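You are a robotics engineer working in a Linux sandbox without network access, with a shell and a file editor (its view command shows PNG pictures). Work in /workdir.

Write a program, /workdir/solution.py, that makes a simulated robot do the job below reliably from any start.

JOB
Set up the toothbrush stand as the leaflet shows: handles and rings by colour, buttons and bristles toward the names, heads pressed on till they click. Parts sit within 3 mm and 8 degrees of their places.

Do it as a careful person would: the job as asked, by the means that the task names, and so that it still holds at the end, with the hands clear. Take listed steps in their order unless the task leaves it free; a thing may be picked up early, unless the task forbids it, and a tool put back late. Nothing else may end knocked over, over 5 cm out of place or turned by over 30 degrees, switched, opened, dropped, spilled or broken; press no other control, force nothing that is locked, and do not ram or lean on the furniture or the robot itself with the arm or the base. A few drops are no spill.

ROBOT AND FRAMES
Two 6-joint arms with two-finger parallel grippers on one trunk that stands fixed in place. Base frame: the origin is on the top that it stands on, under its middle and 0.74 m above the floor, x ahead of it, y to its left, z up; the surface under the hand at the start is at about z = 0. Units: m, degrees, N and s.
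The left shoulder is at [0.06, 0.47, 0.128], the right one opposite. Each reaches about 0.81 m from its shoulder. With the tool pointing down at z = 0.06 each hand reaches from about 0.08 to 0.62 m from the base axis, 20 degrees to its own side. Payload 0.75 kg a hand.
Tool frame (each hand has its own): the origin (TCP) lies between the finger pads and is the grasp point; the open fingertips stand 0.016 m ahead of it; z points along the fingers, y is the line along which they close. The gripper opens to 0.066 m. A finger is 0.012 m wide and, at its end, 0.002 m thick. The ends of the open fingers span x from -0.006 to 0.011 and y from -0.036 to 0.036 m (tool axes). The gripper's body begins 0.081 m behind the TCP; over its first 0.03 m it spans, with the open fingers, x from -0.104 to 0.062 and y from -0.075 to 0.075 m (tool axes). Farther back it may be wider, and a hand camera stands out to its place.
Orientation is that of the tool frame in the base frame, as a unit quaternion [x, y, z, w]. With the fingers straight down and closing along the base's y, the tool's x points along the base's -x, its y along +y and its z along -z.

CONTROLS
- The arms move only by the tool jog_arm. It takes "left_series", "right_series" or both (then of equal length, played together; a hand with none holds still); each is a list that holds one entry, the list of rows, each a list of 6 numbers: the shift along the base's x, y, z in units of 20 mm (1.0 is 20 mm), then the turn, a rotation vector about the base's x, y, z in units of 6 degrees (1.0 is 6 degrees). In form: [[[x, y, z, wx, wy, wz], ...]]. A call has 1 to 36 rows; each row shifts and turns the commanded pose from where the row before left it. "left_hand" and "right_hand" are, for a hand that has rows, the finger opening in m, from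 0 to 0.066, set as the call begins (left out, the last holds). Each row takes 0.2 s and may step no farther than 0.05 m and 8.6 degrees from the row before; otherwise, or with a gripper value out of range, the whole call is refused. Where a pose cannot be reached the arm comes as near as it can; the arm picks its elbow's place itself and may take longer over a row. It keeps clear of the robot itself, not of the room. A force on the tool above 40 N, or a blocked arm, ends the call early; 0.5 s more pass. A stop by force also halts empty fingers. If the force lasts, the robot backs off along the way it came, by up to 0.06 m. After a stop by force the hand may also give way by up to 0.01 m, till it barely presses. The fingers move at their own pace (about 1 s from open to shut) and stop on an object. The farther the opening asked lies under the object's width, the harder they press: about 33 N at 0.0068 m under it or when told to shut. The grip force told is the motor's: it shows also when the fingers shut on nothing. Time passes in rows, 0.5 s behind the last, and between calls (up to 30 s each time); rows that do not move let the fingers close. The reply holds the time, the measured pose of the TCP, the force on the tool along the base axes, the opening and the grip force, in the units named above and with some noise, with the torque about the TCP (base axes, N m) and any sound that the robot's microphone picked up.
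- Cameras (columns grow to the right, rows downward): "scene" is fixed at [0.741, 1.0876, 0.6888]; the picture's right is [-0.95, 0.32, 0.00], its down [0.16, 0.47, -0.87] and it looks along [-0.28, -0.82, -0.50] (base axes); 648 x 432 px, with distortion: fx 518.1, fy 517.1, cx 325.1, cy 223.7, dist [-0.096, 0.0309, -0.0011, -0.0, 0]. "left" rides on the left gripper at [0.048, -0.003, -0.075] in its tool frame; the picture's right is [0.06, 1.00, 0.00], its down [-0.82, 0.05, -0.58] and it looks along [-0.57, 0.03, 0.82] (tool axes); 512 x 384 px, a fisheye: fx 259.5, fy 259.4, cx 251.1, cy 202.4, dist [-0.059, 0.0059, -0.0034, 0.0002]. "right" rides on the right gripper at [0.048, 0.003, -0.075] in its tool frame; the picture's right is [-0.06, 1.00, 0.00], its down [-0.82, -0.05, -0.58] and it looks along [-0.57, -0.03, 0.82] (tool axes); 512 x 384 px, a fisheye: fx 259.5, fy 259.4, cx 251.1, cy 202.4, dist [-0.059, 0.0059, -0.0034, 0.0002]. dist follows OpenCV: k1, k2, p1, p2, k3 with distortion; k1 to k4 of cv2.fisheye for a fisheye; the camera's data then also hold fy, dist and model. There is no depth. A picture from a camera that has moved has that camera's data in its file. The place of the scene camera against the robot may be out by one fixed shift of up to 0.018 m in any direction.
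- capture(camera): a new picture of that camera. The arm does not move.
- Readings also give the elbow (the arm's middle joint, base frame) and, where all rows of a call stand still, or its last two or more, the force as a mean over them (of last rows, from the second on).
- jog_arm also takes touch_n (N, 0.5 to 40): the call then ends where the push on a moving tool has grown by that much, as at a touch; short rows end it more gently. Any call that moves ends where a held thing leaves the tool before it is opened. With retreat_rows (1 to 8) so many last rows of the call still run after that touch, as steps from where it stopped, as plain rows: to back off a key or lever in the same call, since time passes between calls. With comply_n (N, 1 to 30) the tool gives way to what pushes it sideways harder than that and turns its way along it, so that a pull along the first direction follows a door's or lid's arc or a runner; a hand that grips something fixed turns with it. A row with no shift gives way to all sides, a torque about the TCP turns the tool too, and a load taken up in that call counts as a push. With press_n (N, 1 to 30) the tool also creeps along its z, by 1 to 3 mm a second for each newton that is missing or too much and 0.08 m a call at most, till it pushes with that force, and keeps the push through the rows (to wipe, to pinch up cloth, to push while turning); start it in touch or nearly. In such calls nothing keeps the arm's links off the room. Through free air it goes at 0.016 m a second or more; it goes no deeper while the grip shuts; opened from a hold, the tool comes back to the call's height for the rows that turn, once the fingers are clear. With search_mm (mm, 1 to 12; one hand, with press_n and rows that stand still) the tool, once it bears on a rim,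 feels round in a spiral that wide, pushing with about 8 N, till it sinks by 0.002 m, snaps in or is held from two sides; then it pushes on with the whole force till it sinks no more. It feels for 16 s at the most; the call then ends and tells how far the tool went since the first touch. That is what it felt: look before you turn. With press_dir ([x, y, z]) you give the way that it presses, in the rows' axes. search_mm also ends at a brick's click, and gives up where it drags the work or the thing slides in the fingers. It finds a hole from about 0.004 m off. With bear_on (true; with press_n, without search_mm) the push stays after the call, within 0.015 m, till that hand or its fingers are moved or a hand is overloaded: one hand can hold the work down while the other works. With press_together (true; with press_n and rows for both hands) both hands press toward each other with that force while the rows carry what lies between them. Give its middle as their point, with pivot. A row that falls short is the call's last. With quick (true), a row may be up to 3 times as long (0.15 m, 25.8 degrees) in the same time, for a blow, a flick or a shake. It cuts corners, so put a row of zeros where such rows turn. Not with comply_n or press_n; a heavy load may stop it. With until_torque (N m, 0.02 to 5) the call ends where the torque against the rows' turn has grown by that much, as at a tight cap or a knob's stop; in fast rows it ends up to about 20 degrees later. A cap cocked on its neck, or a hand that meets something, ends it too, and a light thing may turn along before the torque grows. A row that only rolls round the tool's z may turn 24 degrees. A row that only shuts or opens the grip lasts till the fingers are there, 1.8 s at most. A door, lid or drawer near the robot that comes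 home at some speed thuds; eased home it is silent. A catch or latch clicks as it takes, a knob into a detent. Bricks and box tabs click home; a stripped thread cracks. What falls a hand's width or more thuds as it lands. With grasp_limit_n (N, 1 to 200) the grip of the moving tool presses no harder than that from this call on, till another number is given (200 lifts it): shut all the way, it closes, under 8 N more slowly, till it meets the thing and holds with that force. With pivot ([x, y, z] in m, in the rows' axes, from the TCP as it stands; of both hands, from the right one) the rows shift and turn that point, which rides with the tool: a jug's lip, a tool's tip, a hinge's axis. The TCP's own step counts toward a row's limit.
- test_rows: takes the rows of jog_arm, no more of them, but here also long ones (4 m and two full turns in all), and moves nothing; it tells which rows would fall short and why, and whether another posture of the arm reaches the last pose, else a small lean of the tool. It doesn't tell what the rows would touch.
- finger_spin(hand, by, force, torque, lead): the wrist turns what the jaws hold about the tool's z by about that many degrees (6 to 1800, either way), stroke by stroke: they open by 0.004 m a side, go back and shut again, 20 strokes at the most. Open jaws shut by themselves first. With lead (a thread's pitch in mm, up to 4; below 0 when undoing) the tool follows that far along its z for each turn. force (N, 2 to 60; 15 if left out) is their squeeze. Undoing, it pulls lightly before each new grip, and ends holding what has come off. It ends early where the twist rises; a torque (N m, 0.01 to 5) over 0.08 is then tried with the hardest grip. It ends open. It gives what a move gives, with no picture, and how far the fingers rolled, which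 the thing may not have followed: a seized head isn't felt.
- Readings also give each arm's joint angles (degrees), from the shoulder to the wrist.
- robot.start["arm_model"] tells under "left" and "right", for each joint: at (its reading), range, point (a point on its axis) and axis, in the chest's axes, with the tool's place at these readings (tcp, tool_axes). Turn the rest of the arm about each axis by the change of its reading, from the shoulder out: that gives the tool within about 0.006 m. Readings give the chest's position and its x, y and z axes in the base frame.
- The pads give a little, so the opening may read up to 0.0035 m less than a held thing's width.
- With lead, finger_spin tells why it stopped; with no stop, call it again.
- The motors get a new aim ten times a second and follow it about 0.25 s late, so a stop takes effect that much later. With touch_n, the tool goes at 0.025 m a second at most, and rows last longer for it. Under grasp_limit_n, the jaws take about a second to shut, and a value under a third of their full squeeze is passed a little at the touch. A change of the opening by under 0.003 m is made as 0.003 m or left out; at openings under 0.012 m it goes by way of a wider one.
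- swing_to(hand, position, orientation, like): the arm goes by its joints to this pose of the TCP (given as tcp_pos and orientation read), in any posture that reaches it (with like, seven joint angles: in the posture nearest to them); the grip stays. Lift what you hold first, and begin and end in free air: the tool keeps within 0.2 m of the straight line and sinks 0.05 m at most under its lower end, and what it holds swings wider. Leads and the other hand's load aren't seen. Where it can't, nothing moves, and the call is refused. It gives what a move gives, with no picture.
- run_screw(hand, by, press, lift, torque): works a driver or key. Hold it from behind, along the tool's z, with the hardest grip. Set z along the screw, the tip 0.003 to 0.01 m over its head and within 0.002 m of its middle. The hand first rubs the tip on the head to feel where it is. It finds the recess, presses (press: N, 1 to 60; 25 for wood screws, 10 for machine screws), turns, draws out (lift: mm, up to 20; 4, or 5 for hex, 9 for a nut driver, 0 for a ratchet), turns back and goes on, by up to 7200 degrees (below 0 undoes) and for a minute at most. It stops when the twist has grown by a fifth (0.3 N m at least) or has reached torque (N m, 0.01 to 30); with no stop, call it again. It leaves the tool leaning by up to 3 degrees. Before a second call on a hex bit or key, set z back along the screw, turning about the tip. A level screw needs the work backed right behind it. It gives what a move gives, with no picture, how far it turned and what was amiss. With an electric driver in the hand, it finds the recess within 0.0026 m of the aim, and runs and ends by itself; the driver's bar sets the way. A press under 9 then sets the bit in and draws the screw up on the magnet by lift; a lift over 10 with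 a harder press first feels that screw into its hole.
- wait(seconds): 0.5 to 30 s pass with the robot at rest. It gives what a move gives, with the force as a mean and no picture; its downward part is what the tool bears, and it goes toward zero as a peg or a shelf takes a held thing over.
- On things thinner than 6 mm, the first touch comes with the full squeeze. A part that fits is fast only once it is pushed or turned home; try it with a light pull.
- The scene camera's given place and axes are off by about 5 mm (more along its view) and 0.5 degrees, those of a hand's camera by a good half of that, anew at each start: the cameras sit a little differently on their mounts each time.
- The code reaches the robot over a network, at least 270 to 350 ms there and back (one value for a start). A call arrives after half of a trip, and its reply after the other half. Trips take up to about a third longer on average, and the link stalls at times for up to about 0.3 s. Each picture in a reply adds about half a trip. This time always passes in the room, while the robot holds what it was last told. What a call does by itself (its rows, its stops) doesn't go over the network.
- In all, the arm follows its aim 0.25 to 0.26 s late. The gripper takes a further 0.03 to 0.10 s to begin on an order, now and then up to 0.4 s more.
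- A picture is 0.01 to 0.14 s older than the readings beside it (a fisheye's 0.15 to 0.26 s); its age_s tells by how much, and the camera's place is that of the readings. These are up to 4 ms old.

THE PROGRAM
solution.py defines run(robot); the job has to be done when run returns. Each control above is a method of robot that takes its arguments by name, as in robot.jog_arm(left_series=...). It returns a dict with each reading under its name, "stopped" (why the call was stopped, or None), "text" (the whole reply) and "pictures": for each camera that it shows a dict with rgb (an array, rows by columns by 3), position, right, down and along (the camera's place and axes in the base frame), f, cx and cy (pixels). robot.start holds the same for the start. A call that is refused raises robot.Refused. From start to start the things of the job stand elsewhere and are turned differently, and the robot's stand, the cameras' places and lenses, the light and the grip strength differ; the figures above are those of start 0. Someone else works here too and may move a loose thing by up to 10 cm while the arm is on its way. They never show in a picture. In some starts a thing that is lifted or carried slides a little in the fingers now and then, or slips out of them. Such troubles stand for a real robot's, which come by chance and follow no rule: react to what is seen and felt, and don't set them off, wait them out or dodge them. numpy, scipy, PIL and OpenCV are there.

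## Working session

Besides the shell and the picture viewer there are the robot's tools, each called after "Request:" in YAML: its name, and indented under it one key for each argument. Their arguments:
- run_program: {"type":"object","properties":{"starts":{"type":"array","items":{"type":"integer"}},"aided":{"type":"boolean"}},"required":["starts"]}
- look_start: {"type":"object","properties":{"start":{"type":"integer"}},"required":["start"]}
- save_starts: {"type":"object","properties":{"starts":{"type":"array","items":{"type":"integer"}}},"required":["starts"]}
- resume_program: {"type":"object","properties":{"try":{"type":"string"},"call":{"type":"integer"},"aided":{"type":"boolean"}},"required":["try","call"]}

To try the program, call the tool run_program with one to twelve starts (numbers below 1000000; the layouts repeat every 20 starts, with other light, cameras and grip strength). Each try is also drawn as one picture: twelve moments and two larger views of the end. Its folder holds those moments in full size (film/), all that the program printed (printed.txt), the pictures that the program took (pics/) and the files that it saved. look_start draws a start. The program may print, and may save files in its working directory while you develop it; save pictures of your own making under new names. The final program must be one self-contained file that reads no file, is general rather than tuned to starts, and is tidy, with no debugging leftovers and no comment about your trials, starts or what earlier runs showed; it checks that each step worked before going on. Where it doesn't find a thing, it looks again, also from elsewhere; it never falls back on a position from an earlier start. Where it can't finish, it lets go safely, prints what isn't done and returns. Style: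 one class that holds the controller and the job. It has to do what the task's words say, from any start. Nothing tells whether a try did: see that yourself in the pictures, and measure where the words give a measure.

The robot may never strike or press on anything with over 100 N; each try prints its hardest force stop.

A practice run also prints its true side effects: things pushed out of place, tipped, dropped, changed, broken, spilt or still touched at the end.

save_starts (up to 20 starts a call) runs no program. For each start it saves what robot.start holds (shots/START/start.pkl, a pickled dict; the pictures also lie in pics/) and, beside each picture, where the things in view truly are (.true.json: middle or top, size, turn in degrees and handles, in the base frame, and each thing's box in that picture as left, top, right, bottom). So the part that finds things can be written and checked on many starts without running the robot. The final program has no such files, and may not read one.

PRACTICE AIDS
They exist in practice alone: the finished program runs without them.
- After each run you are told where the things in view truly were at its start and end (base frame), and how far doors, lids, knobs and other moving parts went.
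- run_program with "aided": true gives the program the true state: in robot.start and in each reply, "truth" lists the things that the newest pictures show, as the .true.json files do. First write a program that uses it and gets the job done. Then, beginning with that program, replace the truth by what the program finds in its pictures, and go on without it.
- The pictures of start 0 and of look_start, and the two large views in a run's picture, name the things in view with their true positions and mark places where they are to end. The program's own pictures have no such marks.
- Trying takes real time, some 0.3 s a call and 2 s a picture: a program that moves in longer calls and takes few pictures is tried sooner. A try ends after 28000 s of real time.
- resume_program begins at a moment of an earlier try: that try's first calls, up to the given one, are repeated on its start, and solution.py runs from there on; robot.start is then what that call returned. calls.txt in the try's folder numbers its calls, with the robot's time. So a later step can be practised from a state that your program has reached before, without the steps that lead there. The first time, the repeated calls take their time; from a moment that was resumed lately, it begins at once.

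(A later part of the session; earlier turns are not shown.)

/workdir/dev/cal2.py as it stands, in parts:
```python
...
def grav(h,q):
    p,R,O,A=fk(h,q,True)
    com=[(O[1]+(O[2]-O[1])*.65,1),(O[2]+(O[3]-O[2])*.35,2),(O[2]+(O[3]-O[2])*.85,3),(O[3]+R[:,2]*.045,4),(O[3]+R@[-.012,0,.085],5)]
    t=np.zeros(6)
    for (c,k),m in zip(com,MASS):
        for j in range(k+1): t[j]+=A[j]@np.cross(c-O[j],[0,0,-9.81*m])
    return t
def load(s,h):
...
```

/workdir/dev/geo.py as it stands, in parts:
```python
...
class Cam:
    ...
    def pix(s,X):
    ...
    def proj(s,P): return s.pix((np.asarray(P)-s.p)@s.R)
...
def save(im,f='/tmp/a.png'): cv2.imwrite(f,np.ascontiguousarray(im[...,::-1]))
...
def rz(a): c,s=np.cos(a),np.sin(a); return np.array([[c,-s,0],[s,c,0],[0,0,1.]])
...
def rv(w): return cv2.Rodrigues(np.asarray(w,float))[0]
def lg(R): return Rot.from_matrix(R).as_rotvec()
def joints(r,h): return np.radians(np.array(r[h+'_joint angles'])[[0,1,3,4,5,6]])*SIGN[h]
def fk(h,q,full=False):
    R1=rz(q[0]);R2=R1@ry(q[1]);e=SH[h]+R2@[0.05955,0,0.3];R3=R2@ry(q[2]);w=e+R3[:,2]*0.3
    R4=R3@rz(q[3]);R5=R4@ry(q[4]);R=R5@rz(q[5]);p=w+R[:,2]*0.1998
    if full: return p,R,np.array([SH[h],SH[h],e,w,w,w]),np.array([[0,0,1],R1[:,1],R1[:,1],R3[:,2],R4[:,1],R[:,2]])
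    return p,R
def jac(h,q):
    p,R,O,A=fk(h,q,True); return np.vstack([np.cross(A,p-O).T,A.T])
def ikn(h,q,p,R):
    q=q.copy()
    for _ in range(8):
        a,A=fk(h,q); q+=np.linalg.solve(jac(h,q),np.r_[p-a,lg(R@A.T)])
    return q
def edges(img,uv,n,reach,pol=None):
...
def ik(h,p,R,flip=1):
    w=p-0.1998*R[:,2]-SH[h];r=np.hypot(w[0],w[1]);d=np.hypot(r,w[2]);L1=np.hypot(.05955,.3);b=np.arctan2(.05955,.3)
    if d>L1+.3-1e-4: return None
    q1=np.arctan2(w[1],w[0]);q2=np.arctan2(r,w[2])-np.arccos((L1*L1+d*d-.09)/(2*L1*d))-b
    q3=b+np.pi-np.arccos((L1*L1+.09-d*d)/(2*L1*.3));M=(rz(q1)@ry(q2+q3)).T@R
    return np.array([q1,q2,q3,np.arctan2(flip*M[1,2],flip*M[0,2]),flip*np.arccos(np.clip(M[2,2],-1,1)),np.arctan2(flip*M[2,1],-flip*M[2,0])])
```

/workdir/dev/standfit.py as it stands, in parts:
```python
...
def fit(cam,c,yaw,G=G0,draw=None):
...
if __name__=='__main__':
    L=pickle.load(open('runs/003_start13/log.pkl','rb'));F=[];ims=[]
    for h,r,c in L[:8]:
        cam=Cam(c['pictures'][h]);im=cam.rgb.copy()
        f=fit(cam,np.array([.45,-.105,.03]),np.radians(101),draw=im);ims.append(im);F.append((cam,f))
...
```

View /tmp/a.png

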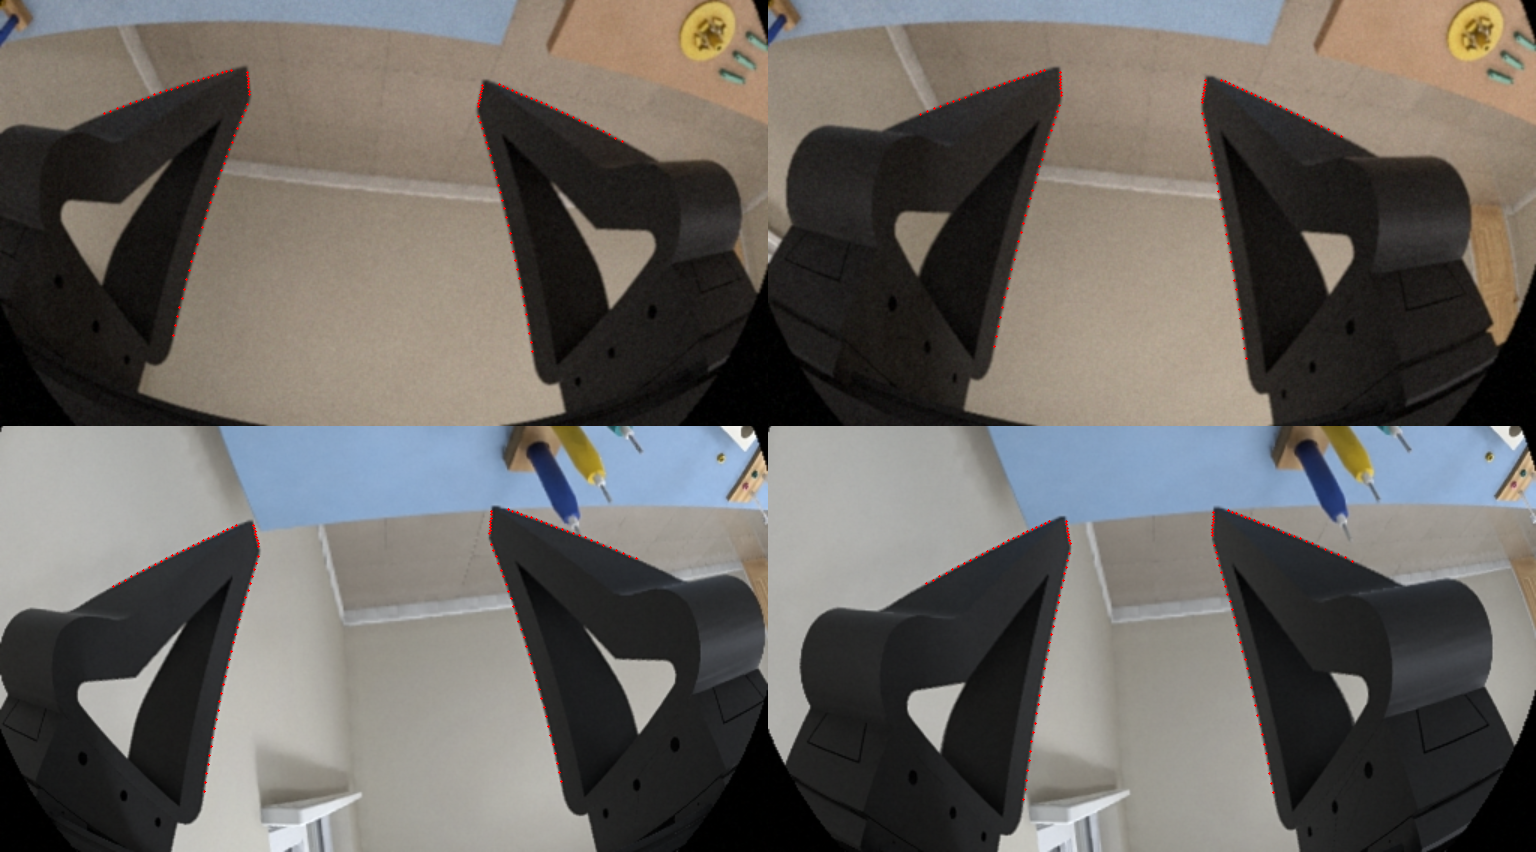

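```bash
cd /workdir
cat > dev/srv.py <<'E'
from cal2 import *
for s,h in((11,'right'),(11,'left'),(17,'right'),(17,'left')):
    D=pickle.load(open(f'runs/004_start{s}/log.pkl','rb'))
    L=[e for e in D['log'] if e['h']==h and e['tag']!='open']
    Q=[];E=[];T=[];G=[];QC=[]
    for e in L:
        r=e['r'];q=joints(r,h);qc=ikn(h,q,*e['cmd'])
        J=jac(h,q);W=np.diag([1e4]*3+[1e3]*3);pp,RR=fk(h,q)
        A=np.vstack([W@J,np.eye(6)/.0005]);b=np.r_[W@np.r_[np.array(r[h+'_tcp_pos'])-pp,lg(Rot.from_quat(r[h+'_orientation']).as_matrix()@RR.T)],np.zeros(6)]
        q=q+np.linalg.lstsq(A,b,rcond=None)[0]
        Q.append(q);QC.append(qc);E.append(qc-q);T.append(J.T@np.r_[r[h+'_ft_force'],r[h+'_ft_torque']]);G.append(grav(h,q))
    Q,E,T,G,QC=map(np.array,(Q,E,T,G,QC));print(s,h)
    dq=np.diff(Q,axis=0,prepend=Q[:1])
    for j in range(6):
        mv=abs(dq[:,j])>.003
        A=np.c_[np.sign(dq[:,j]),G[:,j],np.sign(dq[:,j])*abs(G[:,j]),np.ones(len(Q))];c=np.linalg.lstsq(A[mv],np.degrees(E[mv,j]),rcond=None)[0]
        B=np.c_[E[:,j],G[:,j],np.ones(len(Q))];k=np.linalg.lstsq(B,T[:,j],rcond=None)[0]
        print(' j',j,'lag: fric,grav,fr*g,const',c.round(2),'res',np.std(A[mv]@c-np.degrees(E[mv,j])).round(2),'| tau=',k.round(2),'res',np.std(B@k-T[:,j]).round(2),'sd',T[:,j].std().round(2),'G',G[:,j].mean().round(2))
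    if (s,h)==(17,'left'):
        for i in range(9,46): print(np.degrees(QC[i]-QC[9]).round(2),np.degrees(Q[i]-QC[9]).round(2),T[i].round(1))
E
python3 dev/srv.py
```

```text
11 right
 j 0 lag: fric,grav,fr*g,const [0.21 0.   0.   0.22] res 0.19 | tau= [-23.     0.     0.07] res 0.28 sd 0.3 G 0.0
 j 1 lag: fric,grav,fr*g,const [-0.29 -0.05  0.12 -0.35] res 0.33 | tau= [27.68 -0.12  1.74] res 0.9 sd 0.95 G 8.06
 j 2 lag: fric,grav,fr*g,const [-2.01  1.46  0.55 -6.93] res 0.45 | tau= [-172.63    3.27  -15.83] res 1.61 sd 2.37 G 4.36
 j 3 lag: fric,grav,fr*g,const [ 0.11  3.66  0.01 -0.14] res 0.28 | tau= [ 4.54 -0.29  0.  ] res 0.13 sd 0.13 G -0.08
 j 4 lag: fric,grav,fr*g,const [ 0.08 -2.19 -0.63  0.4 ] res 0.49 | tau= [28.29 -1.81  0.01] res 1.6 sd 1.65 G 0.09
 j 5 lag: fric,grav,fr*g,const [  0.2  157.47  39.28   0.23] res 0.2 | tau= [-10.05  29.13   0.03] res 0.04 sd 0.06 G 0.0
11 left
 j 0 lag: fric,grav,fr*g,const [ 0.18  0.    0.   -0.1 ] res 0.24 | tau= [-9.74  0.    0.03] res 0.35 sd 0.36 G 0.0
 j 1 lag: fric,grav,fr*g,const [-0.13 -0.48  0.12  3.1 ] res 0.52 | tau= [27.87  0.44 -3.03] res 0.92 sd 1.03 G 8.32
 j 2 lag: fric,grav,fr*g,const [-1.56 -5.95  0.47 25.96] res 0.54 | tau= [-153.68  -17.16   75.35] res 1.89 sd 2.67 G 4.35
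 j 3 lag: fric,grav,fr*g,const [ 0.15  7.06  2.54 -0.03] res 0.36 | tau= [-3.06  0.25  0.  ] res 0.16 sd 0.16 G 0.0
 j 4 lag: fric,grav,fr*g,const [ 0.18  5.62  0.29 -0.81] res 0.5 | tau= [58.2  -6.27  1.22] res 1.8 sd 1.86 G 0.05
 j 5 lag: fric,grav,fr*g,const [  0.18 122.42  83.36  -0.13] res 0.18 | tau= [-11.26  22.78  -0.03] res 0.04 sd 0.07 G -0.0
17 right
 j 0 lag: fric,grav,fr*g,const [ 0.3  0.   0.  -0. ] res 0.19 | tau= [-24.49   0.     0.03] res 0.31 sd 0.35 G 0.0
 j 1 lag: fric,grav,fr*g,const [-0.64 -0.5   0.15  3.52] res 0.51 | tau= [37.84  0.4  -2.58] res 1.05 sd 1.17 G 9.16
 j 2 lag: fric,grav,fr*g,const [ 1.16 -5.37 -0.15 23.29] res 0.67 | tau= [-109.02  -10.91   47.57] res 2.05 sd 2.56 G 4.38
 j 3 lag: fric,grav,fr*g,const [ 0.24  3.46 -0.97  0.35] res 0.25 | tau= [ 8.19 -0.69 -0.05] res 0.11 sd 0.12 G -0.03
 j 4 lag: fric,grav,fr*g,const [ 0.25  3.54 -0.54 -0.62] res 0.61 | tau= [31.76 -2.79  0.42] res 2.04 sd 2.08 G 0.12
 j 5 lag: fric,grav,fr*g,const [ 0.37 67.36 20.36  0.01] res 0.19 | tau= [-11.35  18.62  -0.01] res 0.04 sd 0.08 G 0.0
17 left
 j 0 lag: fric,grav,fr*g,const [ 0.2   0.    0.   -0.19] res 0.21 | tau= [-19.19   0.     0.01] res 0.4 sd 0.41 G 0.0
 j 1 lag: fric,grav,fr*g,const [-2.17 -1.03  0.31  8.01] res 0.97 | tau= [26.73  0.52 -3.83] res 1.06 sd 1.21 G 9.64
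 j 2 lag: fric,grav,fr*g,const [ -8.97 -14.58   2.23  64.51] res 1.48 | tau= [-35.46 -13.71  60.09] res 2.55 sd 2.81 G 4.32
 j 3 lag: fric,grav,fr*g,const [-0.25  6.07  5.75  0.58] res 0.44 | tau= [-1.1  -0.01  0.01] res 0.14 sd 0.14 G 0.03
 j 4 lag: fric,grav,fr*g,const [-0.08 14.62  5.07 -2.32] res 1.11 | tau= [21.06 -7.72  0.72] res 2.47 sd 2.52 G 0.04
 j 5 lag: fric,grav,fr*g,const [ 0.29 31.47 -1.21 -0.18] res 0.27 | tau= [-10.29   6.87  -0.01] res 0.05 sd 0.08 G -0.0
[0. 0. 0. 0. 0. 0.] [ 0.15  3.57 -3.13  0.26  3.51 -0.21] [ 0.4  1.6  0.7 -0.  -0.1 -0.1]
[ 0.18  0.42 -0.77 -0.02  0.34  0.21] [ 0.13  3.55 -3.74  0.25  3.71  0.01] [ 0.   1.9  2.  -0.2  1.2 -0.1]
[ 0.35  0.85 -1.57 -0.04  0.69  0.41] [ 0.15  3.53 -4.78  0.24  4.17  0.21] [ 0.3  1.8  2.6 -0.   2.1 -0.1]
[ 0.53  1.29 -2.39 -0.06  1.05  0.62] [ 0.15  3.76 -6.03  0.26  4.72  0.4 ] [ 0.   2.1  3.4 -0.2  2.9 -0. ]
[ 0.71  1.75 -3.25 -0.08  1.43  0.82] [ 0.15  4.32 -7.15  0.27  5.32  0.62] [ 0.1  1.4  2.9 -0.1  2.9 -0.1]
[ 0.88  2.23 -4.14 -0.1   1.83  1.03] [ 0.32  4.91 -8.26  0.25  5.81  0.91] [ 0.8  1.3  2.9  0.1  2.9 -0.1]
[ 1.05  2.73 -5.06 -0.11  2.24  1.24] [ 0.6   5.58 -9.54  0.24  6.38  1.21] [ 0.5  1.3  2.8  0.1  2.9 -0.1]
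[ 0.88  2.23 -4.14 -0.1   1.83  1.03] [ 0.58  5.59 -9.38  0.24  6.09  1.2 ] [-0.3 -0.9 -1.4 -0.1 -1.2 -0. ]
[ 0.71  1.75 -3.25 -0.08  1.43  0.82] [ 0.59  5.64 -8.25  0.23  5.6   1.19] [-0.5 -1.7 -2.6 -0.1 -2.3  0. ]
[ 0.53  1.29 -2.39 -0.06  1.05  0.62] [ 0.58  5.7  -7.45  0.24  5.33  1.09] [ 0.1 -1.4 -3.4  0.1 -3.5  0.1]
[ 0.35  0.85 -1.57 -0.04  0.69  0.41] [ 0.58  5.04 -6.04  0.25  4.52  0.92] [-0.1 -1.8 -3.8  0.  -3.7  0.1]
[ 0.18  0.42 -0.77 -0.02  0.34  0.21] [ 0.39  4.59 -5.26  0.22  4.22  0.62] [ 0.1 -1.  -3.4  0.1 -3.6  0.1]
[ 0.  0. -0. -0.  0.  0.] [ 0.22  4.11 -4.28  0.24  3.79  0.49] [-0.1 -1.  -3.4  0.1 -3.6  0.1]
[ 0.11 -0.65  1.2  -0.01 -0.56  0.06] [ 0.22  3.35 -3.03  0.24  3.21  0.51] [ 0.3 -0.8 -3.1  0.1 -3.3  0.1]
[ 0.22 -1.29  2.36 -0.02 -1.09  0.13] [ 0.22  2.24 -0.96  0.24  2.3   0.41] [-0.8 -1.6 -3.8 -0.2 -3.4  0.1]
[ 0.33 -1.9   3.47 -0.04 -1.6   0.2 ] [ 0.21  1.73 -0.04  0.24  1.81  0.4 ] [-0.2 -1.3 -3.6  0.  -3.4  0.1]
[ 0.44 -2.49  4.54 -0.05 -2.09  0.27] [0.21 0.96 1.46 0.24 1.1  0.41] [-0.4 -1.1 -3.4 -0.1 -3.2  0. ]
[ 0.56 -3.06  5.58 -0.06 -2.56  0.34] [0.22 0.53 2.16 0.24 0.82 0.41] [-0.6 -1.1 -3.4 -0.1 -3.2  0. ]
[ 0.67 -3.62  6.59 -0.07 -3.01  0.42] [ 0.22 -0.25  3.49  0.24  0.24  0.4 ] [-0.4 -1.4 -3.7 -0.  -3.2 -0. ]
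[ 0.56 -3.06  5.58 -0.06 -2.56  0.34] [ 0.22 -0.27  3.53  0.25  0.38  0.4 ] [-0.1  1.3  0.6 -0.1 -0.2  0. ]
[ 0.44 -2.49  4.54 -0.05 -2.09  0.27] [ 0.2  -0.27  2.26  0.24  1.01  0.42] [ 0.2  2.   2.5 -0.1  1.6  0.1]
[ 0.33 -1.9   3.47 -0.04 -1.6   0.2 ] [0.2  0.05 0.82 0.25 1.66 0.43] [0.9 1.5 3.4 0.2 3.  0. ]
[ 0.22 -1.29  2.36 -0.02 -1.09  0.13] [ 0.21  0.55 -0.14  0.25  2.1   0.42] [0.7 1.3 3.3 0.1 3.  0.1]
[ 0.11 -0.65  1.2  -0.01 -0.56  0.06] [ 0.23  1.33 -1.47  0.25  2.68  0.41] [1.1 1.7 3.2 0.2 2.7 0.1]
[ 0.  0. -0. -0.  0.  0.] [ 0.19  1.88 -2.57  0.24  3.21  0.41] [1.  1.6 3.2 0.2 2.8 0.1]
[ 0.    0.2  -1.14  0.    0.94  0.08] [ 0.19  2.59 -4.57  0.23  4.52  0.41] [ 0.4  1.4  3.3 -0.   3.1  0. ]
[ 0.    0.44 -2.35  0.    1.9   0.16] [ 0.18  2.88 -5.93  0.23  5.6   0.4 ] [ 0.1  1.8  3.3 -0.1  3.  -0. ]
[ 0.    0.71 -3.64  0.01  2.91  0.25] [ 0.2   3.37 -7.74  0.25  6.89  0.41] [ 0.4  2.   3.4 -0.   3.   0. ]
[-0.    1.04 -5.01  0.01  3.96  0.34] [ 0.19  3.88 -9.51  0.25  8.12  0.4 ] [ 0.7  1.9  3.1  0.1  2.9 -0. ]
[ 0.    1.42 -6.5   0.02  5.06  0.43] [  0.17   4.5  -11.27   0.27   9.31   0.42] [ 0.2  0.9  1.3 -0.   1.1 -0.1]
[ 0.    1.87 -8.12  0.03  6.23  0.53] [  0.18   5.45 -13.95   0.28  10.98   0.53] [ 0.6  1.4  2.5  0.   2.7 -0.1]
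[ 0.    1.42 -6.5   0.02  5.06  0.43] [  0.18   5.53 -12.25   0.28   9.61   0.51] [ 0.5 -0.4 -1.2  0.1 -1.4  0. ]
[ 0.    1.04 -5.01  0.01  3.96  0.34] [  0.2    5.61 -10.48   0.27   8.28   0.61] [ 0.5 -1.  -2.9  0.3 -3.3  0. ]
[ 0.    0.71 -3.64  0.01  2.91  0.25] [ 0.2   5.21 -8.76  0.26  7.11  0.61] [ 0.1 -1.2 -3.1  0.1 -3.3  0. ]
[ 0.    0.44 -2.35  0.    1.9   0.16] [ 0.21  4.39 -6.27  0.24  5.5   0.6 ] [-0.4 -1.2 -3.3 -0.1 -3.4  0.1]
[ 0.    0.2  -1.14  0.    0.94  0.08] [ 0.19  4.12 -5.07  0.28  4.49  0.5 ] [-0.2 -0.9 -3.3  0.1 -3.6  0.1]
[ 0.  0. -0. -0.  0.  0.] [ 0.12  3.85 -3.76  0.26  3.48  0.31] [ 0.1 -1.3 -3.3  0.1 -3.2  0.1]
```

```bash
cd /workdir; cat > dev/srv.py <<'E'
from cal2 import *
def readq(r,h):
    q=joints(r,h);J=jac(h,q);W=np.diag([1e4]*3+[1e3]*3);pp,RR=fk(h,q)
    A=np.vstack([W@J,np.eye(6)/.0005]);b=np.r_[W@np.r_[np.array(r[h+'_tcp_pos'])-pp,lg(Rot.from_quat(r[h+'_orientation']).as_matrix()@RR.T)],np.zeros(6)]
    return q+np.linalg.lstsq(A,b,rcond=None)[0]
if __name__=='__main__':
 for s,h in((11,'right'),(11,'left'),(17,'right'),(17,'left'),(10,'left')):
    D=pickle.load(open(f'runs/004_start{s}/log.pkl','rb'))
    L=[e for e in D['log'] if e['h']==h and e['tag']!='open']
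    Q=np.array([readq(e['r'],h) for e in L]);G=np.array([grav(h,q) for q in Q]);dq=np.diff(Q,axis=0,prepend=Q[:1]);mv=abs(dq)>.004
    def lag(x):
        return np.array([ik(h,e['cmd'][0]+x[:3],e['cmd'][1]@rv(x[3:6]))-q for e,q in zip(L,Q)])
    def res(x):
        E=lag(x);return np.r_[((E+x[6:12]*G-(x[12:18]+x[18:24]*abs(G))*np.sign(dq))*mv).ravel()/.002,x[6:]/.02]
    r=least_squares(res,np.zeros(24),x_scale=.001,loss='soft_l1');x=r.x
    print(s,h,'dp',(x[:3]*1e3).round(1),np.degrees(x[3:6]).round(2),'sag',np.degrees(x[6:12]).round(3),'\n   f',np.degrees(x[12:18]).round(2),np.degrees(x[18:]).round(3),'res',np.degrees(r.fun[:Q.size].reshape(-1,6).std(0)*.002).round(2))
    if (s,h)==(17,'right'):
        E=lag(x)
        for i in range(0,34): print(np.degrees(dq[i]).round(1),np.degrees(E[i]).round(2),G[i,1:5].round(1))
E
python3 dev/srv.py
```

```text
11 right dp [-0.2 -1.5  4.2] [-0.22 -0.86 -0.13] sag [-0.     0.201 -0.014 -0.188  1.492  0.025] 
   f [0.25 0.6  0.27 0.07 0.07 0.3 ] [ 0.     0.013  0.033  1.099 -0.449 -0.03 ] res [0.05 0.14 0.21 0.07 0.15 0.09]
11 left dp [ 0.  -0.3  4.9] [ 0.05 -0.97 -0.01] sag [0.    0.123 0.146 0.018 0.496 0.026] 
   f [ 0.29 -0.24  0.57  0.07  0.12  0.35] [ 0.     0.118 -0.004  0.371  0.065 -0.   ] res [0.04 0.08 0.17 0.08 0.13 0.07]
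17 right dp [0.7 0.2 4.4] [ 0.45 -0.92 -0.1 ] sag [0.    0.122 0.176 1.654 0.34  0.064] 
   f [ 0.34 -0.22  1.71  0.07  0.19  0.48] [ 0.     0.11  -0.271 -0.393 -0.148 -0.031] res [0.04 0.14 0.27 0.06 0.18 0.08]
[0. 0. 0. 0. 0. 0.] [ 0.43 -0.42 -1.08 -0.39 -0.15  0.34] [9.8 4.4 0.2 0.1]
[ -1.9  -2.8   2.9   5.    5.2 -45.1] [-0.26 -1.98 -0.15 -0.04 -0.24 -0.56] [9.6 4.4 0.  0.1]
[-16.1 -14.1  12.4   7.2 -10.5 -43.3] [-0.43 -1.74 -0.31  0.48 -0.24 -0.71] [ 8.5  4.5 -0.2  0.2]
[ 10.7   2.  -12.9  -4.5  18.1 182. ] [ 0.38 -0.13 -1.41  0.06  0.19  0.29] [ 8.4  4.3  0.  -0.1]
[   5.6   15.    -8.7   -1.8   -4.5 -186.8] [ 0.4  -0.67 -0.67  0.16 -0.49 -0.33] [ 9.8  4.4 -0.1  0.1]
[ -1.4 -23.3  33.3   3.3 -23.2  23.4] [-0.27 -1.6  -0.21 -0.09 -0.38  0.57] [ 7.9  4.5 -0.1  0.3]
[  -3.2    9.9  -14.2    0.1   23.4 -127.1] [-0.29 -0.26 -1.15  0.16  0.13 -0.16] [ 8.5  4.1 -0.1 -0.2]
[ -0.6   3.7  -9.1  -5.    1.4 107.9] [-0.34 -0.45 -0.96  0.04 -0.2   0.53] [ 9.   4.4 -0.   0.1]
[ 7.3  3.6 -5.2  0.6  6.5 36.8] [ 0.3  -0.18 -1.41  0.15  0.29  0.51] [9.3 4.3 0.  0. ]
[  -1.4    9.4  -17.1    5.5    3.7 -110.4] [-0.4  -0.49 -1.21  0.36  0.07 -0.34] [ 9.9  4.2 -0.2 -0.1]
[-0.1  0.1 -0.2  0.   0.  -0.1] [-0.48 -0.09 -1.96  0.36  0.48 -0.37] [ 9.9  4.2 -0.2 -0.1]
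[-0.2  0.8 -1.6 -0.   0.8 -0.1] [-0.46 -0.32 -1.38  0.37  0.21 -0.39] [ 9.9  4.2 -0.2 -0.1]
[-0.2  0.7 -1.3  0.   0.6 -0.2] [-0.43 -0.48 -1.15  0.37  0.11 -0.32] [ 9.9  4.2 -0.2 -0.1]
[-0.1  0.4 -0.7  0.   0.3 -0. ] [-0.52 -0.29 -1.57  0.37  0.32 -0.42] [10.   4.2 -0.2 -0.1]
[-0.3  0.7 -1.4 -0.   0.7 -0.2] [-0.43 -0.38 -1.31  0.4   0.2  -0.36] [10.   4.2 -0.2 -0.1]
[-0.1  0.4 -0.8  0.   0.4 -0.1] [-0.5  -0.14 -1.79  0.38  0.41 -0.35] [10.   4.2 -0.2 -0.1]
[0. 0. 0. 0. 0. 0.] [-0.33 -0.81 -0.53  0.37 -0.2  -0.24] [10.   4.2 -0.2 -0.1]
[-0.  -0.1  1.1  0.  -0.7  0. ] [-0.13 -1.29 -0.49  0.36 -0.08 -0.13] [10.   4.2 -0.2 -0.1]
[ 0.  -0.1  1.1  0.  -0.5  0. ] [ 0.04 -1.77 -0.44  0.34 -0.08 -0.03] [10.   4.2 -0.2 -0.1]
[-0.  -0.3  1.2 -0.  -0.7  0. ] [ 0.22 -1.99 -0.57  0.36  0.09  0.08] [10.   4.2 -0.2 -0.1]
[ 0.  -0.5  0.8 -0.  -0.3  0. ] [ 0.34 -2.07 -0.37  0.37 -0.06  0.2 ] [10.   4.2 -0.2 -0.1]
[ 0.2 -0.5  0.9  0.  -0.4  0. ] [ 0.35 -2.08 -0.3   0.35 -0.12  0.33] [10.   4.2 -0.2 -0.1]
[ 0.1  0.1 -0.4 -0.   0.3  0.2] [ 0.38 -1.45 -1.25  0.37  0.19  0.33] [10.   4.2 -0.2 -0.1]
[ 0.1  0.1 -1.6  0.   0.8  0.1] [ 0.39 -0.76 -1.07  0.37  0.05  0.42] [10.   4.2 -0.2 -0.1]
[ 0.1  0.4 -1.2 -0.   0.6  0.2] [ 0.4  -0.31 -1.4   0.4   0.14  0.41] [10.   4.2 -0.2 -0.1]
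[ 0.2  1.1 -2.1 -0.   0.8  0.3] [ 0.29 -0.57 -1.    0.43  0.07  0.31] [10.   4.2 -0.2 -0.1]
[ 0.1  0.8 -1.3  0.1  0.6  0.2] [ 0.32 -0.37 -1.49  0.37  0.35  0.32] [10.1  4.2 -0.2 -0.1]
[ 0.1  1.1 -2.3  0.   1.2  0.2] [ 0.32 -0.35 -1.27  0.39  0.1   0.33] [10.1  4.2 -0.2 -0.1]
[ 0.  -0.2  0.7 -0.  -0.6 -0. ] [ 0.2  -1.23  0.05  0.36 -0.29  0.12] [10.1  4.2 -0.2 -0.1]
[-0.  -0.2  1.9 -0.  -0.9  0. ] [ 0.09 -2.   -0.01  0.35 -0.21 -0.1 ] [10.1  4.2 -0.2 -0.1]
[ 0.  -0.5  1.5  0.  -0.7 -0.1] [-0.04 -2.36  0.14  0.3  -0.3  -0.23] [10.1  4.2 -0.2 -0.1]
[-0.  -0.9  1.8 -0.  -0.8 -0. ] [-0.14 -2.26 -0.1   0.29 -0.19 -0.4 ] [10.   4.2 -0.2 -0.1]
[-0.  -0.9  1.6  0.  -0.7 -0.1] [-0.25 -2.14 -0.24  0.27 -0.11 -0.47] [10.   4.2 -0.2 -0.1]
[ 0.  -0.7  1.2 -0.  -0.5 -0.2] [-0.38 -2.17 -0.11  0.27 -0.25 -0.46] [10.   4.2 -0.2 -0.1]
17 left dp [-0.7  0.2  5.3] [ 0.87 -0.7   0.08] sag [-0.     0.139  0.128  0.77   0.105  0.001] 
   f [ 0.31  0.46 -0.9   0.09  0.09  0.35] [ 0.     0.038  0.315  0.268  0.263 -0.008] res [0.04 0.14 0.31 0.07 0.18 0.09]Traceback (most recent call last):
  File "/workdir/dev/srv.py", line 15, in <module>
    r=least_squares(res,np.zeros(24),x_scale=.001,loss='soft_l1');x=r.x
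    return func(*args, **kwargs)
    result = trf(vector_fun.fun, vector_fun.jac, x0, f0, J0, lb, ub, ftol, xtol,
                 gtol, max_nfev, x_scale, loss_function, tr_solver,
                 tr_options.copy(), verbose, callback=callback_wrapped)
    return trf_no_bounds(
        fun, jac, x0, f0, J0, ftol, xtol, gtol, max_nfev, x_scale,
        loss_function, tr_solver, tr_options, verbose, callback=callback)
    f_new = fun(x_new)
    self._update_fun()
    ~~~~~~~~~~~~~~~~^^
    self.f = self.fun_wrapped(xp_copy(self.x))
             ~~~~~~~~~~~~~~~~^^^^^^^^^^^^^^^^^
    return np.atleast_1d(self.fun(x))
                         ~~~~~~~~^^^
    return self.f(x, *self.args, **self.kwargs)
           ~~~~~~^^^^^^^^^^^^^^^^^^^^^^^^^^^^^^
  File "/workdir/dev/srv.py", line 14, in res
    E=lag(x);return np.r_[((E+x[6:12]*G-(x[12:18]+x[18:24]*abs(G))*np.sign(dq))*mv).ravel()/.002,x[6:]/.02]
  File "/workdir/dev/srv.py", line 12, in lag
    return np.array([ik(h,e['cmd'][0]+x[:3],e['cmd'][1]@rv(x[3:6]))-q for e,q in zip(L,Q)])
                     ~~~~~~~~~~~~~~~~~~~~~~~~~~~~~~~~~~~~~~~~~~~~~~^~
TypeError: unsupported operand type(s) for -: 'NoneType' and 'float'
```

```bash
cd /workdir
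mkdir -p src; cat > src/10_base.py <<'E'
"""Sets up the family toothbrush stand: handles, rings, heads and cup, in the leaflet's order."""
from types import SimpleNamespace as Record

import cv2
import numpy as np
from scipy import ndimage
from scipy.spatial.transform import Rotation

DEG = np.pi / 180
UP = np.array([0.0, 0.0, 1.0])
HANDS = ('left', 'right')


class Setback(Exception):
    """A step did not work out and may be tried anew."""


# ---------------------------------------------------------------- poses

def unit(v):
    return v / np.maximum(np.linalg.norm(v, axis=-1, keepdims=True), 1e-12)


def turn(w):
    """Rotation matrix of a rotation vector."""
    return cv2.Rodrigues(np.asarray(w, float))[0]


def turn_of(R):
    """Rotation vector of a rotation matrix."""
    return Rotation.from_matrix(R).as_rotvec()


def about(axis, angle):
    """Rotation matrices about a coordinate axis, for one angle or many."""
    angle = np.asarray(angle, float)
    i, j = (axis + 1) % 3, (axis + 2) % 3
    R = np.zeros(angle.shape + (3, 3))
    R[..., axis, axis] = 1
    R[..., i, i] = R[..., j, j] = np.cos(angle)
    R[..., j, i] = np.sin(angle)
    R[..., i, j] = -R[..., j, i]
    return R


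def pose(p=(0, 0, 0), R=np.eye(3)):
    """Homogeneous matrices of places and rotations."""
    p, R = np.asarray(p, float), np.asarray(R, float)
    T = np.zeros(np.broadcast_shapes(p.shape[:-1], R.shape[:-2]) + (4, 4))
    T[..., :3, :3], T[..., :3, 3], T[..., 3, 3] = R, p, 1
    return T


def inverse(T):
    R = np.swapaxes(T[..., :3, :3], -1, -2)
    return pose(-(R @ T[..., :3, 3:])[..., 0], R)


def carry(T, points):
    return np.asarray(points, float) @ np.swapaxes(T[..., :3, :3], -1, -2) + (
        T[..., None, :3, 3] if T.ndim > 2 else T[:3, 3])


def shifted(T, d):
    T = T.copy()
    T[..., :3, 3] += d
    return T


def nudged(T, d):
    """The pose shifted by d[:3] and turned about its own origin by d[3:]."""
    return pose(T[:3, 3] + d[:3], turn(d[3:]) @ T[:3, :3])


def gap(A, B):
    """The nudge that takes pose A to pose B."""
    return np.r_[B[:3, 3] - A[:3, 3], turn_of(B[:3, :3] @ A[:3, :3].T)]


def upright(p, yaw=0.0):
    return pose(p, about(2, yaw))


def yaw_of(T):
    return np.arctan2(T[1, 0] - T[0, 1], T[0, 0] + T[1, 1])


def tilt_of(T):
    return np.arccos(np.clip(T[2, 2], -1, 1))


def wrap(a):
    return (a + np.pi) % (2 * np.pi) - np.pi


def hand_axes(heading, pitch):
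    """Tool axes with the fingers down, leant by pitch toward heading; the camera looks that way."""
    return about(2, heading) @ about(1, np.pi - np.asarray(pitch))


# ---------------------------------------------------------------- the arms

SHOULDER = {'left': np.array([0.06, 0.47, 0.128]), 'right': np.array([0.06, -0.47, 0.128])}
JOINT_SIGNS = {'left': np.array([-1, 1, 1, -1, 1, -1]), 'right': np.ones(6)}
JOINT_RANGE = np.array([[-175, -104, 2, -175, -105, -175], [175, 70, 178, 175, 126, 175]]) * DEG
UPPER_ARM = np.array([0.05955, 0.0, 0.3])
FOREARM = 0.3
WRIST = 0.1998


def chain(hand, q):
    """Tool pose, elbow, wrist and the six joint axes at joint angles q (one set or many)."""
    q = np.asarray(q, float)
    waist = about(2, q[..., 0])
    elbow = SHOULDER[hand] + waist @ about(1, q[..., 1]) @ UPPER_ARM
    forearm = waist @ about(1, q[..., 1] + q[..., 2])
    wrist = elbow + FOREARM * forearm[..., 2]
    rolled = forearm @ about(2, q[..., 3])
    R = rolled @ about(1, q[..., 4]) @ about(2, q[..., 5])
    axes = np.stack([waist[..., 2], waist[..., 1], waist[..., 1],
                     forearm[..., 2], rolled[..., 1], R[..., 2]], -2)
    return pose(wrist + WRIST * R[..., 2], R), elbow, wrist, axes


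def forward(hand, q):
    return chain(hand, q)[0]


def jacobian(hand, q):
    T, elbow, wrist, axes = chain(hand, q)
    pivots = np.array([SHOULDER[hand], SHOULDER[hand], elbow, wrist, wrist, wrist])
    return np.vstack([np.cross(axes, T[:3, 3] - pivots).T, axes.T])


def backward(hand, T, bend=1):
    """Joint angles for tool poses, with the wrist bent to the given side; NaN beyond reach."""
    w = T[..., :3, 3] - WRIST * T[..., :3, 2] - SHOULDER[hand]
    upper, offset = np.linalg.norm(UPPER_ARM), np.arctan2(UPPER_ARM[0], UPPER_ARM[2])
    d = np.linalg.norm(w, axis=-1)
    d = np.where((d < upper + FOREARM) & (d > 0.02), d, np.nan)
    waist = np.arctan2(w[..., 1], w[..., 0])
    shoulder = (np.arctan2(np.hypot(w[..., 0], w[..., 1]), w[..., 2]) - offset
                - np.arccos((upper ** 2 + d * d - FOREARM ** 2) / (2 * upper * d)))
    elbow = offset + np.pi - np.arccos((upper ** 2 + FOREARM ** 2 - d * d) / (2 * upper * FOREARM))
    M = np.swapaxes(about(2, waist) @ about(1, shoulder + elbow), -1, -2) @ T[..., :3, :3]
    return np.stack([waist, shoulder, elbow,
                     np.arctan2(bend * M[..., 1, 2], bend * M[..., 0, 2]),
                     bend * np.arccos(np.clip(M[..., 2, 2], -1, 1)),
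                     np.arctan2(bend * M[..., 2, 1], -bend * M[..., 2, 0])], -1)


def joints_near(hand, T, q, firmness=1e-4):
    """Joint angles that reach pose T from the posture q; damped where the arm is singular."""
    weight = np.array([1, 1, 1, 0.15, 0.15, 0.15])
    for _ in range(5):
        J = jacobian(hand, q) * weight[:, None]
        miss = gap(forward(hand, q), T) * weight
        q = q + np.linalg.solve(J.T @ J + firmness ** 2 * np.eye(6), J.T @ miss)
    return q


def weight_torque(hand, q):
    """The torque of the arm's own weight about each joint."""
    T, elbow, wrist, axes = chain(hand, q)
    base = SHOULDER[hand]
    masses = np.array([0.79, 0.32, 0.41, 0.115, 0.9])
    centres = np.array([base + 0.65 * (elbow - base), elbow + 0.35 * (wrist - elbow),
                        elbow + 0.85 * (wrist - elbow), wrist + 0.045 * T[:3, 2],
                        wrist + T[:3, :3] @ [-0.012, 0, 0.085]])
    borne = np.triu(np.ones((6, 5)), -1) * masses
    pivots = np.array([base, base, elbow, wrist, wrist, wrist])
    moments = borne @ centres - borne.sum(1)[:, None] * pivots
    return (axes * np.cross(moments, -9.81 * UP)).sum(1)


# ---------------------------------------------------------------- cameras

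def pixels(view, X):
    """Pixels of points given in the camera's axes."""
    X = np.asarray(X, float)
    k = view.dist
    if view.fisheye:
        r = np.maximum(np.hypot(X[..., 0], X[..., 1]), 1e-12)
        t = np.minimum(np.arctan2(r, X[..., 2]), 1.5)
        s = t * t
        m = X[..., :2] * (t * (1 + s * (k[0] + s * (k[1] + s * (k[2] + s * k[3])))) / r)[..., None]
    else:
        m = np.clip(X[..., :2] / np.maximum(X[..., 2:], 1e-3), -1.5, 1.5)
        x, y = m[..., 0], m[..., 1]
        s = x * x + y * y
        m = m * (1 + s * (k[0] + s * (k[1] + s * k[4])))[..., None] + np.stack(
            [2 * k[2] * x * y + k[3] * (s + 2 * x * x), k[2] * (s + 2 * y * y) + 2 * k[3] * x * y], -1)
    return m * view.focal + view.centre


def project(view, points):
    return pixels(view, carry(inverse(view.T), points))


def rays(view, uv):
    """Directions, in base axes, in which these pixels look."""
    goal = (np.asarray(uv, float) - view.centre) / view.focal
    m = goal.copy()
    for _ in range(8):
        t = np.maximum(np.linalg.norm(m, axis=-1, keepdims=True), 1e-9)
        X = np.concatenate([m * np.sin(t) / t, np.cos(t)] if view.fisheye else [m, np.ones_like(t)], -1)
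        m += goal - (pixels(view, X) - view.centre) / view.focal
    return unit(X) @ view.T[:3, :3].T


def on_level(view, uv, z):
    """Where the rays of these pixels meet the level z."""
    d, eye = rays(view, uv), view.T[:3, 3]
    return eye + d * ((z - eye[2]) / np.minimum(d[..., 2], -1e-3))[..., None]


def sample(image, uv):
    """Bilinear samples of an image at pixels of any array shape; zero outside."""
    flat = np.asarray(uv, np.float32).reshape(-1, 2)
    grid = np.zeros((-(-max(len(flat), 1) // 512) * 512, 2), np.float32)
    grid[:len(flat)] = flat
    found = cv2.remap(image, grid.reshape(-1, 512, 2), None, cv2.INTER_LINEAR)
    return found.reshape((len(grid),) + image.shape[2:])[:len(flat)].reshape(np.shape(uv)[:-1] + image.shape[2:])
E
cat > dev/g13.py <<'E'
# calibrate start 13 from stand + fingers, rectify parts
import sys; sys.path.insert(0,'dev')
from standfit import *
FL=np.array([[8.25,0,15.5],[-1.6,0,15.5],[-1.6,0,15.5],[-26.3,6.9,-52],[8.25,2,15.5],[17.3,21.9,-30]])/1e3
def fpts(w):
    P=[];Tg=[]
    for s in(-1,1):
        for k,(n,a,b) in enumerate(((8,.15,.85),(30,.03,.95),(24,.08,.9))):
            t=np.linspace(a,b,n)[:,None];A,B=FL[2*k],FL[2*k+1]
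            P.append((A+(B-A)*t+[0,w/2,0])*[1,s,1]);Tg.append(np.tile((B-A)*[1,s,1],(n,1)))
    return np.vstack(P),np.vstack(Tg)
L=pickle.load(open('runs/003_start13/log.pkl','rb'))
def rect(cam,foot,z0,z1,half,res):
    d=np.array(foot)-cam.p;d[2]=0;d/=np.linalg.norm(d);s=np.cross(d,[0,0,1])
    U,Z=np.meshgrid(np.arange(-half,half,res),np.arange(z1,z0,-res))
    uv=cam.proj(np.array(foot)+U[...,None]*s+Z[...,None]*np.array([0,0,1.])).astype(np.float32)
    im=cv2.remap((255*(cam.rgb/255.)**.8).astype(np.uint8),uv[...,0],uv[...,1],cv2.INTER_CUBIC)
    for z in np.arange(np.ceil(z0*100)/100,z1,.01):
        y=int((z1-z)/res);cv2.line(im,(0,y),(25,y),(255,0,0),1);cv2.line(im,(im.shape[1]-25,y),(im.shape[1],y),(255,0,0),1);cv2.putText(im,'%d'%round(z*1e3),(0,y-2),0,.4,(255,0,0))
    for u in np.arange(-.015,.016,.005):
        x=int((u+half)/res);cv2.line(im,(x,0),(x,15),(255,0,0),1);cv2.line(im,(x,im.shape[0]-15),(x,im.shape[0]),(255,0,0),1)
    return im
def calib(h,idx):
    F=[]
    for i in idx:
        _,r,c=L[i];cam=Cam(c['pictures'][h]);f=fit(cam,np.array([.45,-.105,.03]),np.radians(101));F.append((r,cam,f))
    r,cam,f=F[0];R=Rot.from_quat(r[h+'_orientation']).as_matrix();mp=R.T@(cam.p-r[h+'_tcp_pos']);mR=R.T@cam.R
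    y=np.zeros(6);P,Tg=fpts(.066);pr=lambda y,P:cam.pix((P-mp-y[:3])@(rv(y[3:])@mR))
    for reach in(20,12,6,3,2):
        uv=pr(y,P);t=pr(y,P+Tg*1e-3)-uv;n=np.c_[t[:,1],-t[:,0]];n/=np.linalg.norm(n,axis=1)[:,None]
        d,g=edges(cam.rgb.astype(np.float32),uv,n,reach);ob=uv+d[:,None]*n
        y=least_squares(lambda y:np.r_[((pr(y,P)-ob)*n).sum(1),y[3:]/.02],y,loss='cauchy',f_scale=reach/5,x_scale=.001).x
    def true(r,cam,x):
        R=cam.R@mR.T;q=ikn(h,joints(r,h),cam.p-R@mp,R);p,R=fk(h,q+x[:6]);return p+R@(mp+y[:3]),R@rv(y[3:])@mR
    def res(x):
        o=[]
        for r,cam,f in F:
            p,R=true(r,cam,x);A=R@cam.R.T
            e=np.r_[p+A@(f['p']-cam.p)-[.45+x[6],-.105+x[7],.03],lg(A@f['R']@rz(np.radians(101)+x[8]).T)]
            o.append(np.linalg.solve(np.linalg.cholesky(f['C']+np.diag([.0004]*3+[.002]*3)**2),e))
        return np.r_[np.concatenate(o),x[:6]/.04,x[6:8]/.0004,x[8]/.005]
    s=least_squares(res,np.zeros(9),x_scale=.001);print(y,np.degrees(s.x[:6]),abs(s.fun).mean())
    def get(i):
        _,r,c=L[i];cam=Cam(c['pictures'][h]);cam.p,cam.R=true(r,cam,s.x);return cam
    return get
g=calib('right',range(8))
save(np.hstack([rect(g(12),[.341,-.328,0],.0,.16,.022,.00013),rect(g(11),[.341,-.328,0],.0,.16,.022,.00013),rect(g(12),[.399,-.346,0],.0,.16,.022,.00013),rect(g(10),[.513,-.383,0],.0,.16,.022,.00013)]))
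E
python3 dev/g13.py
```

```text
[-0.0036  0.0012  0.001   0.0014 -0.0023 -0.0001] [ 0.9179  0.911  -1.2667 -2.504   1.3098  0.6366] 0.6620852867346738
```

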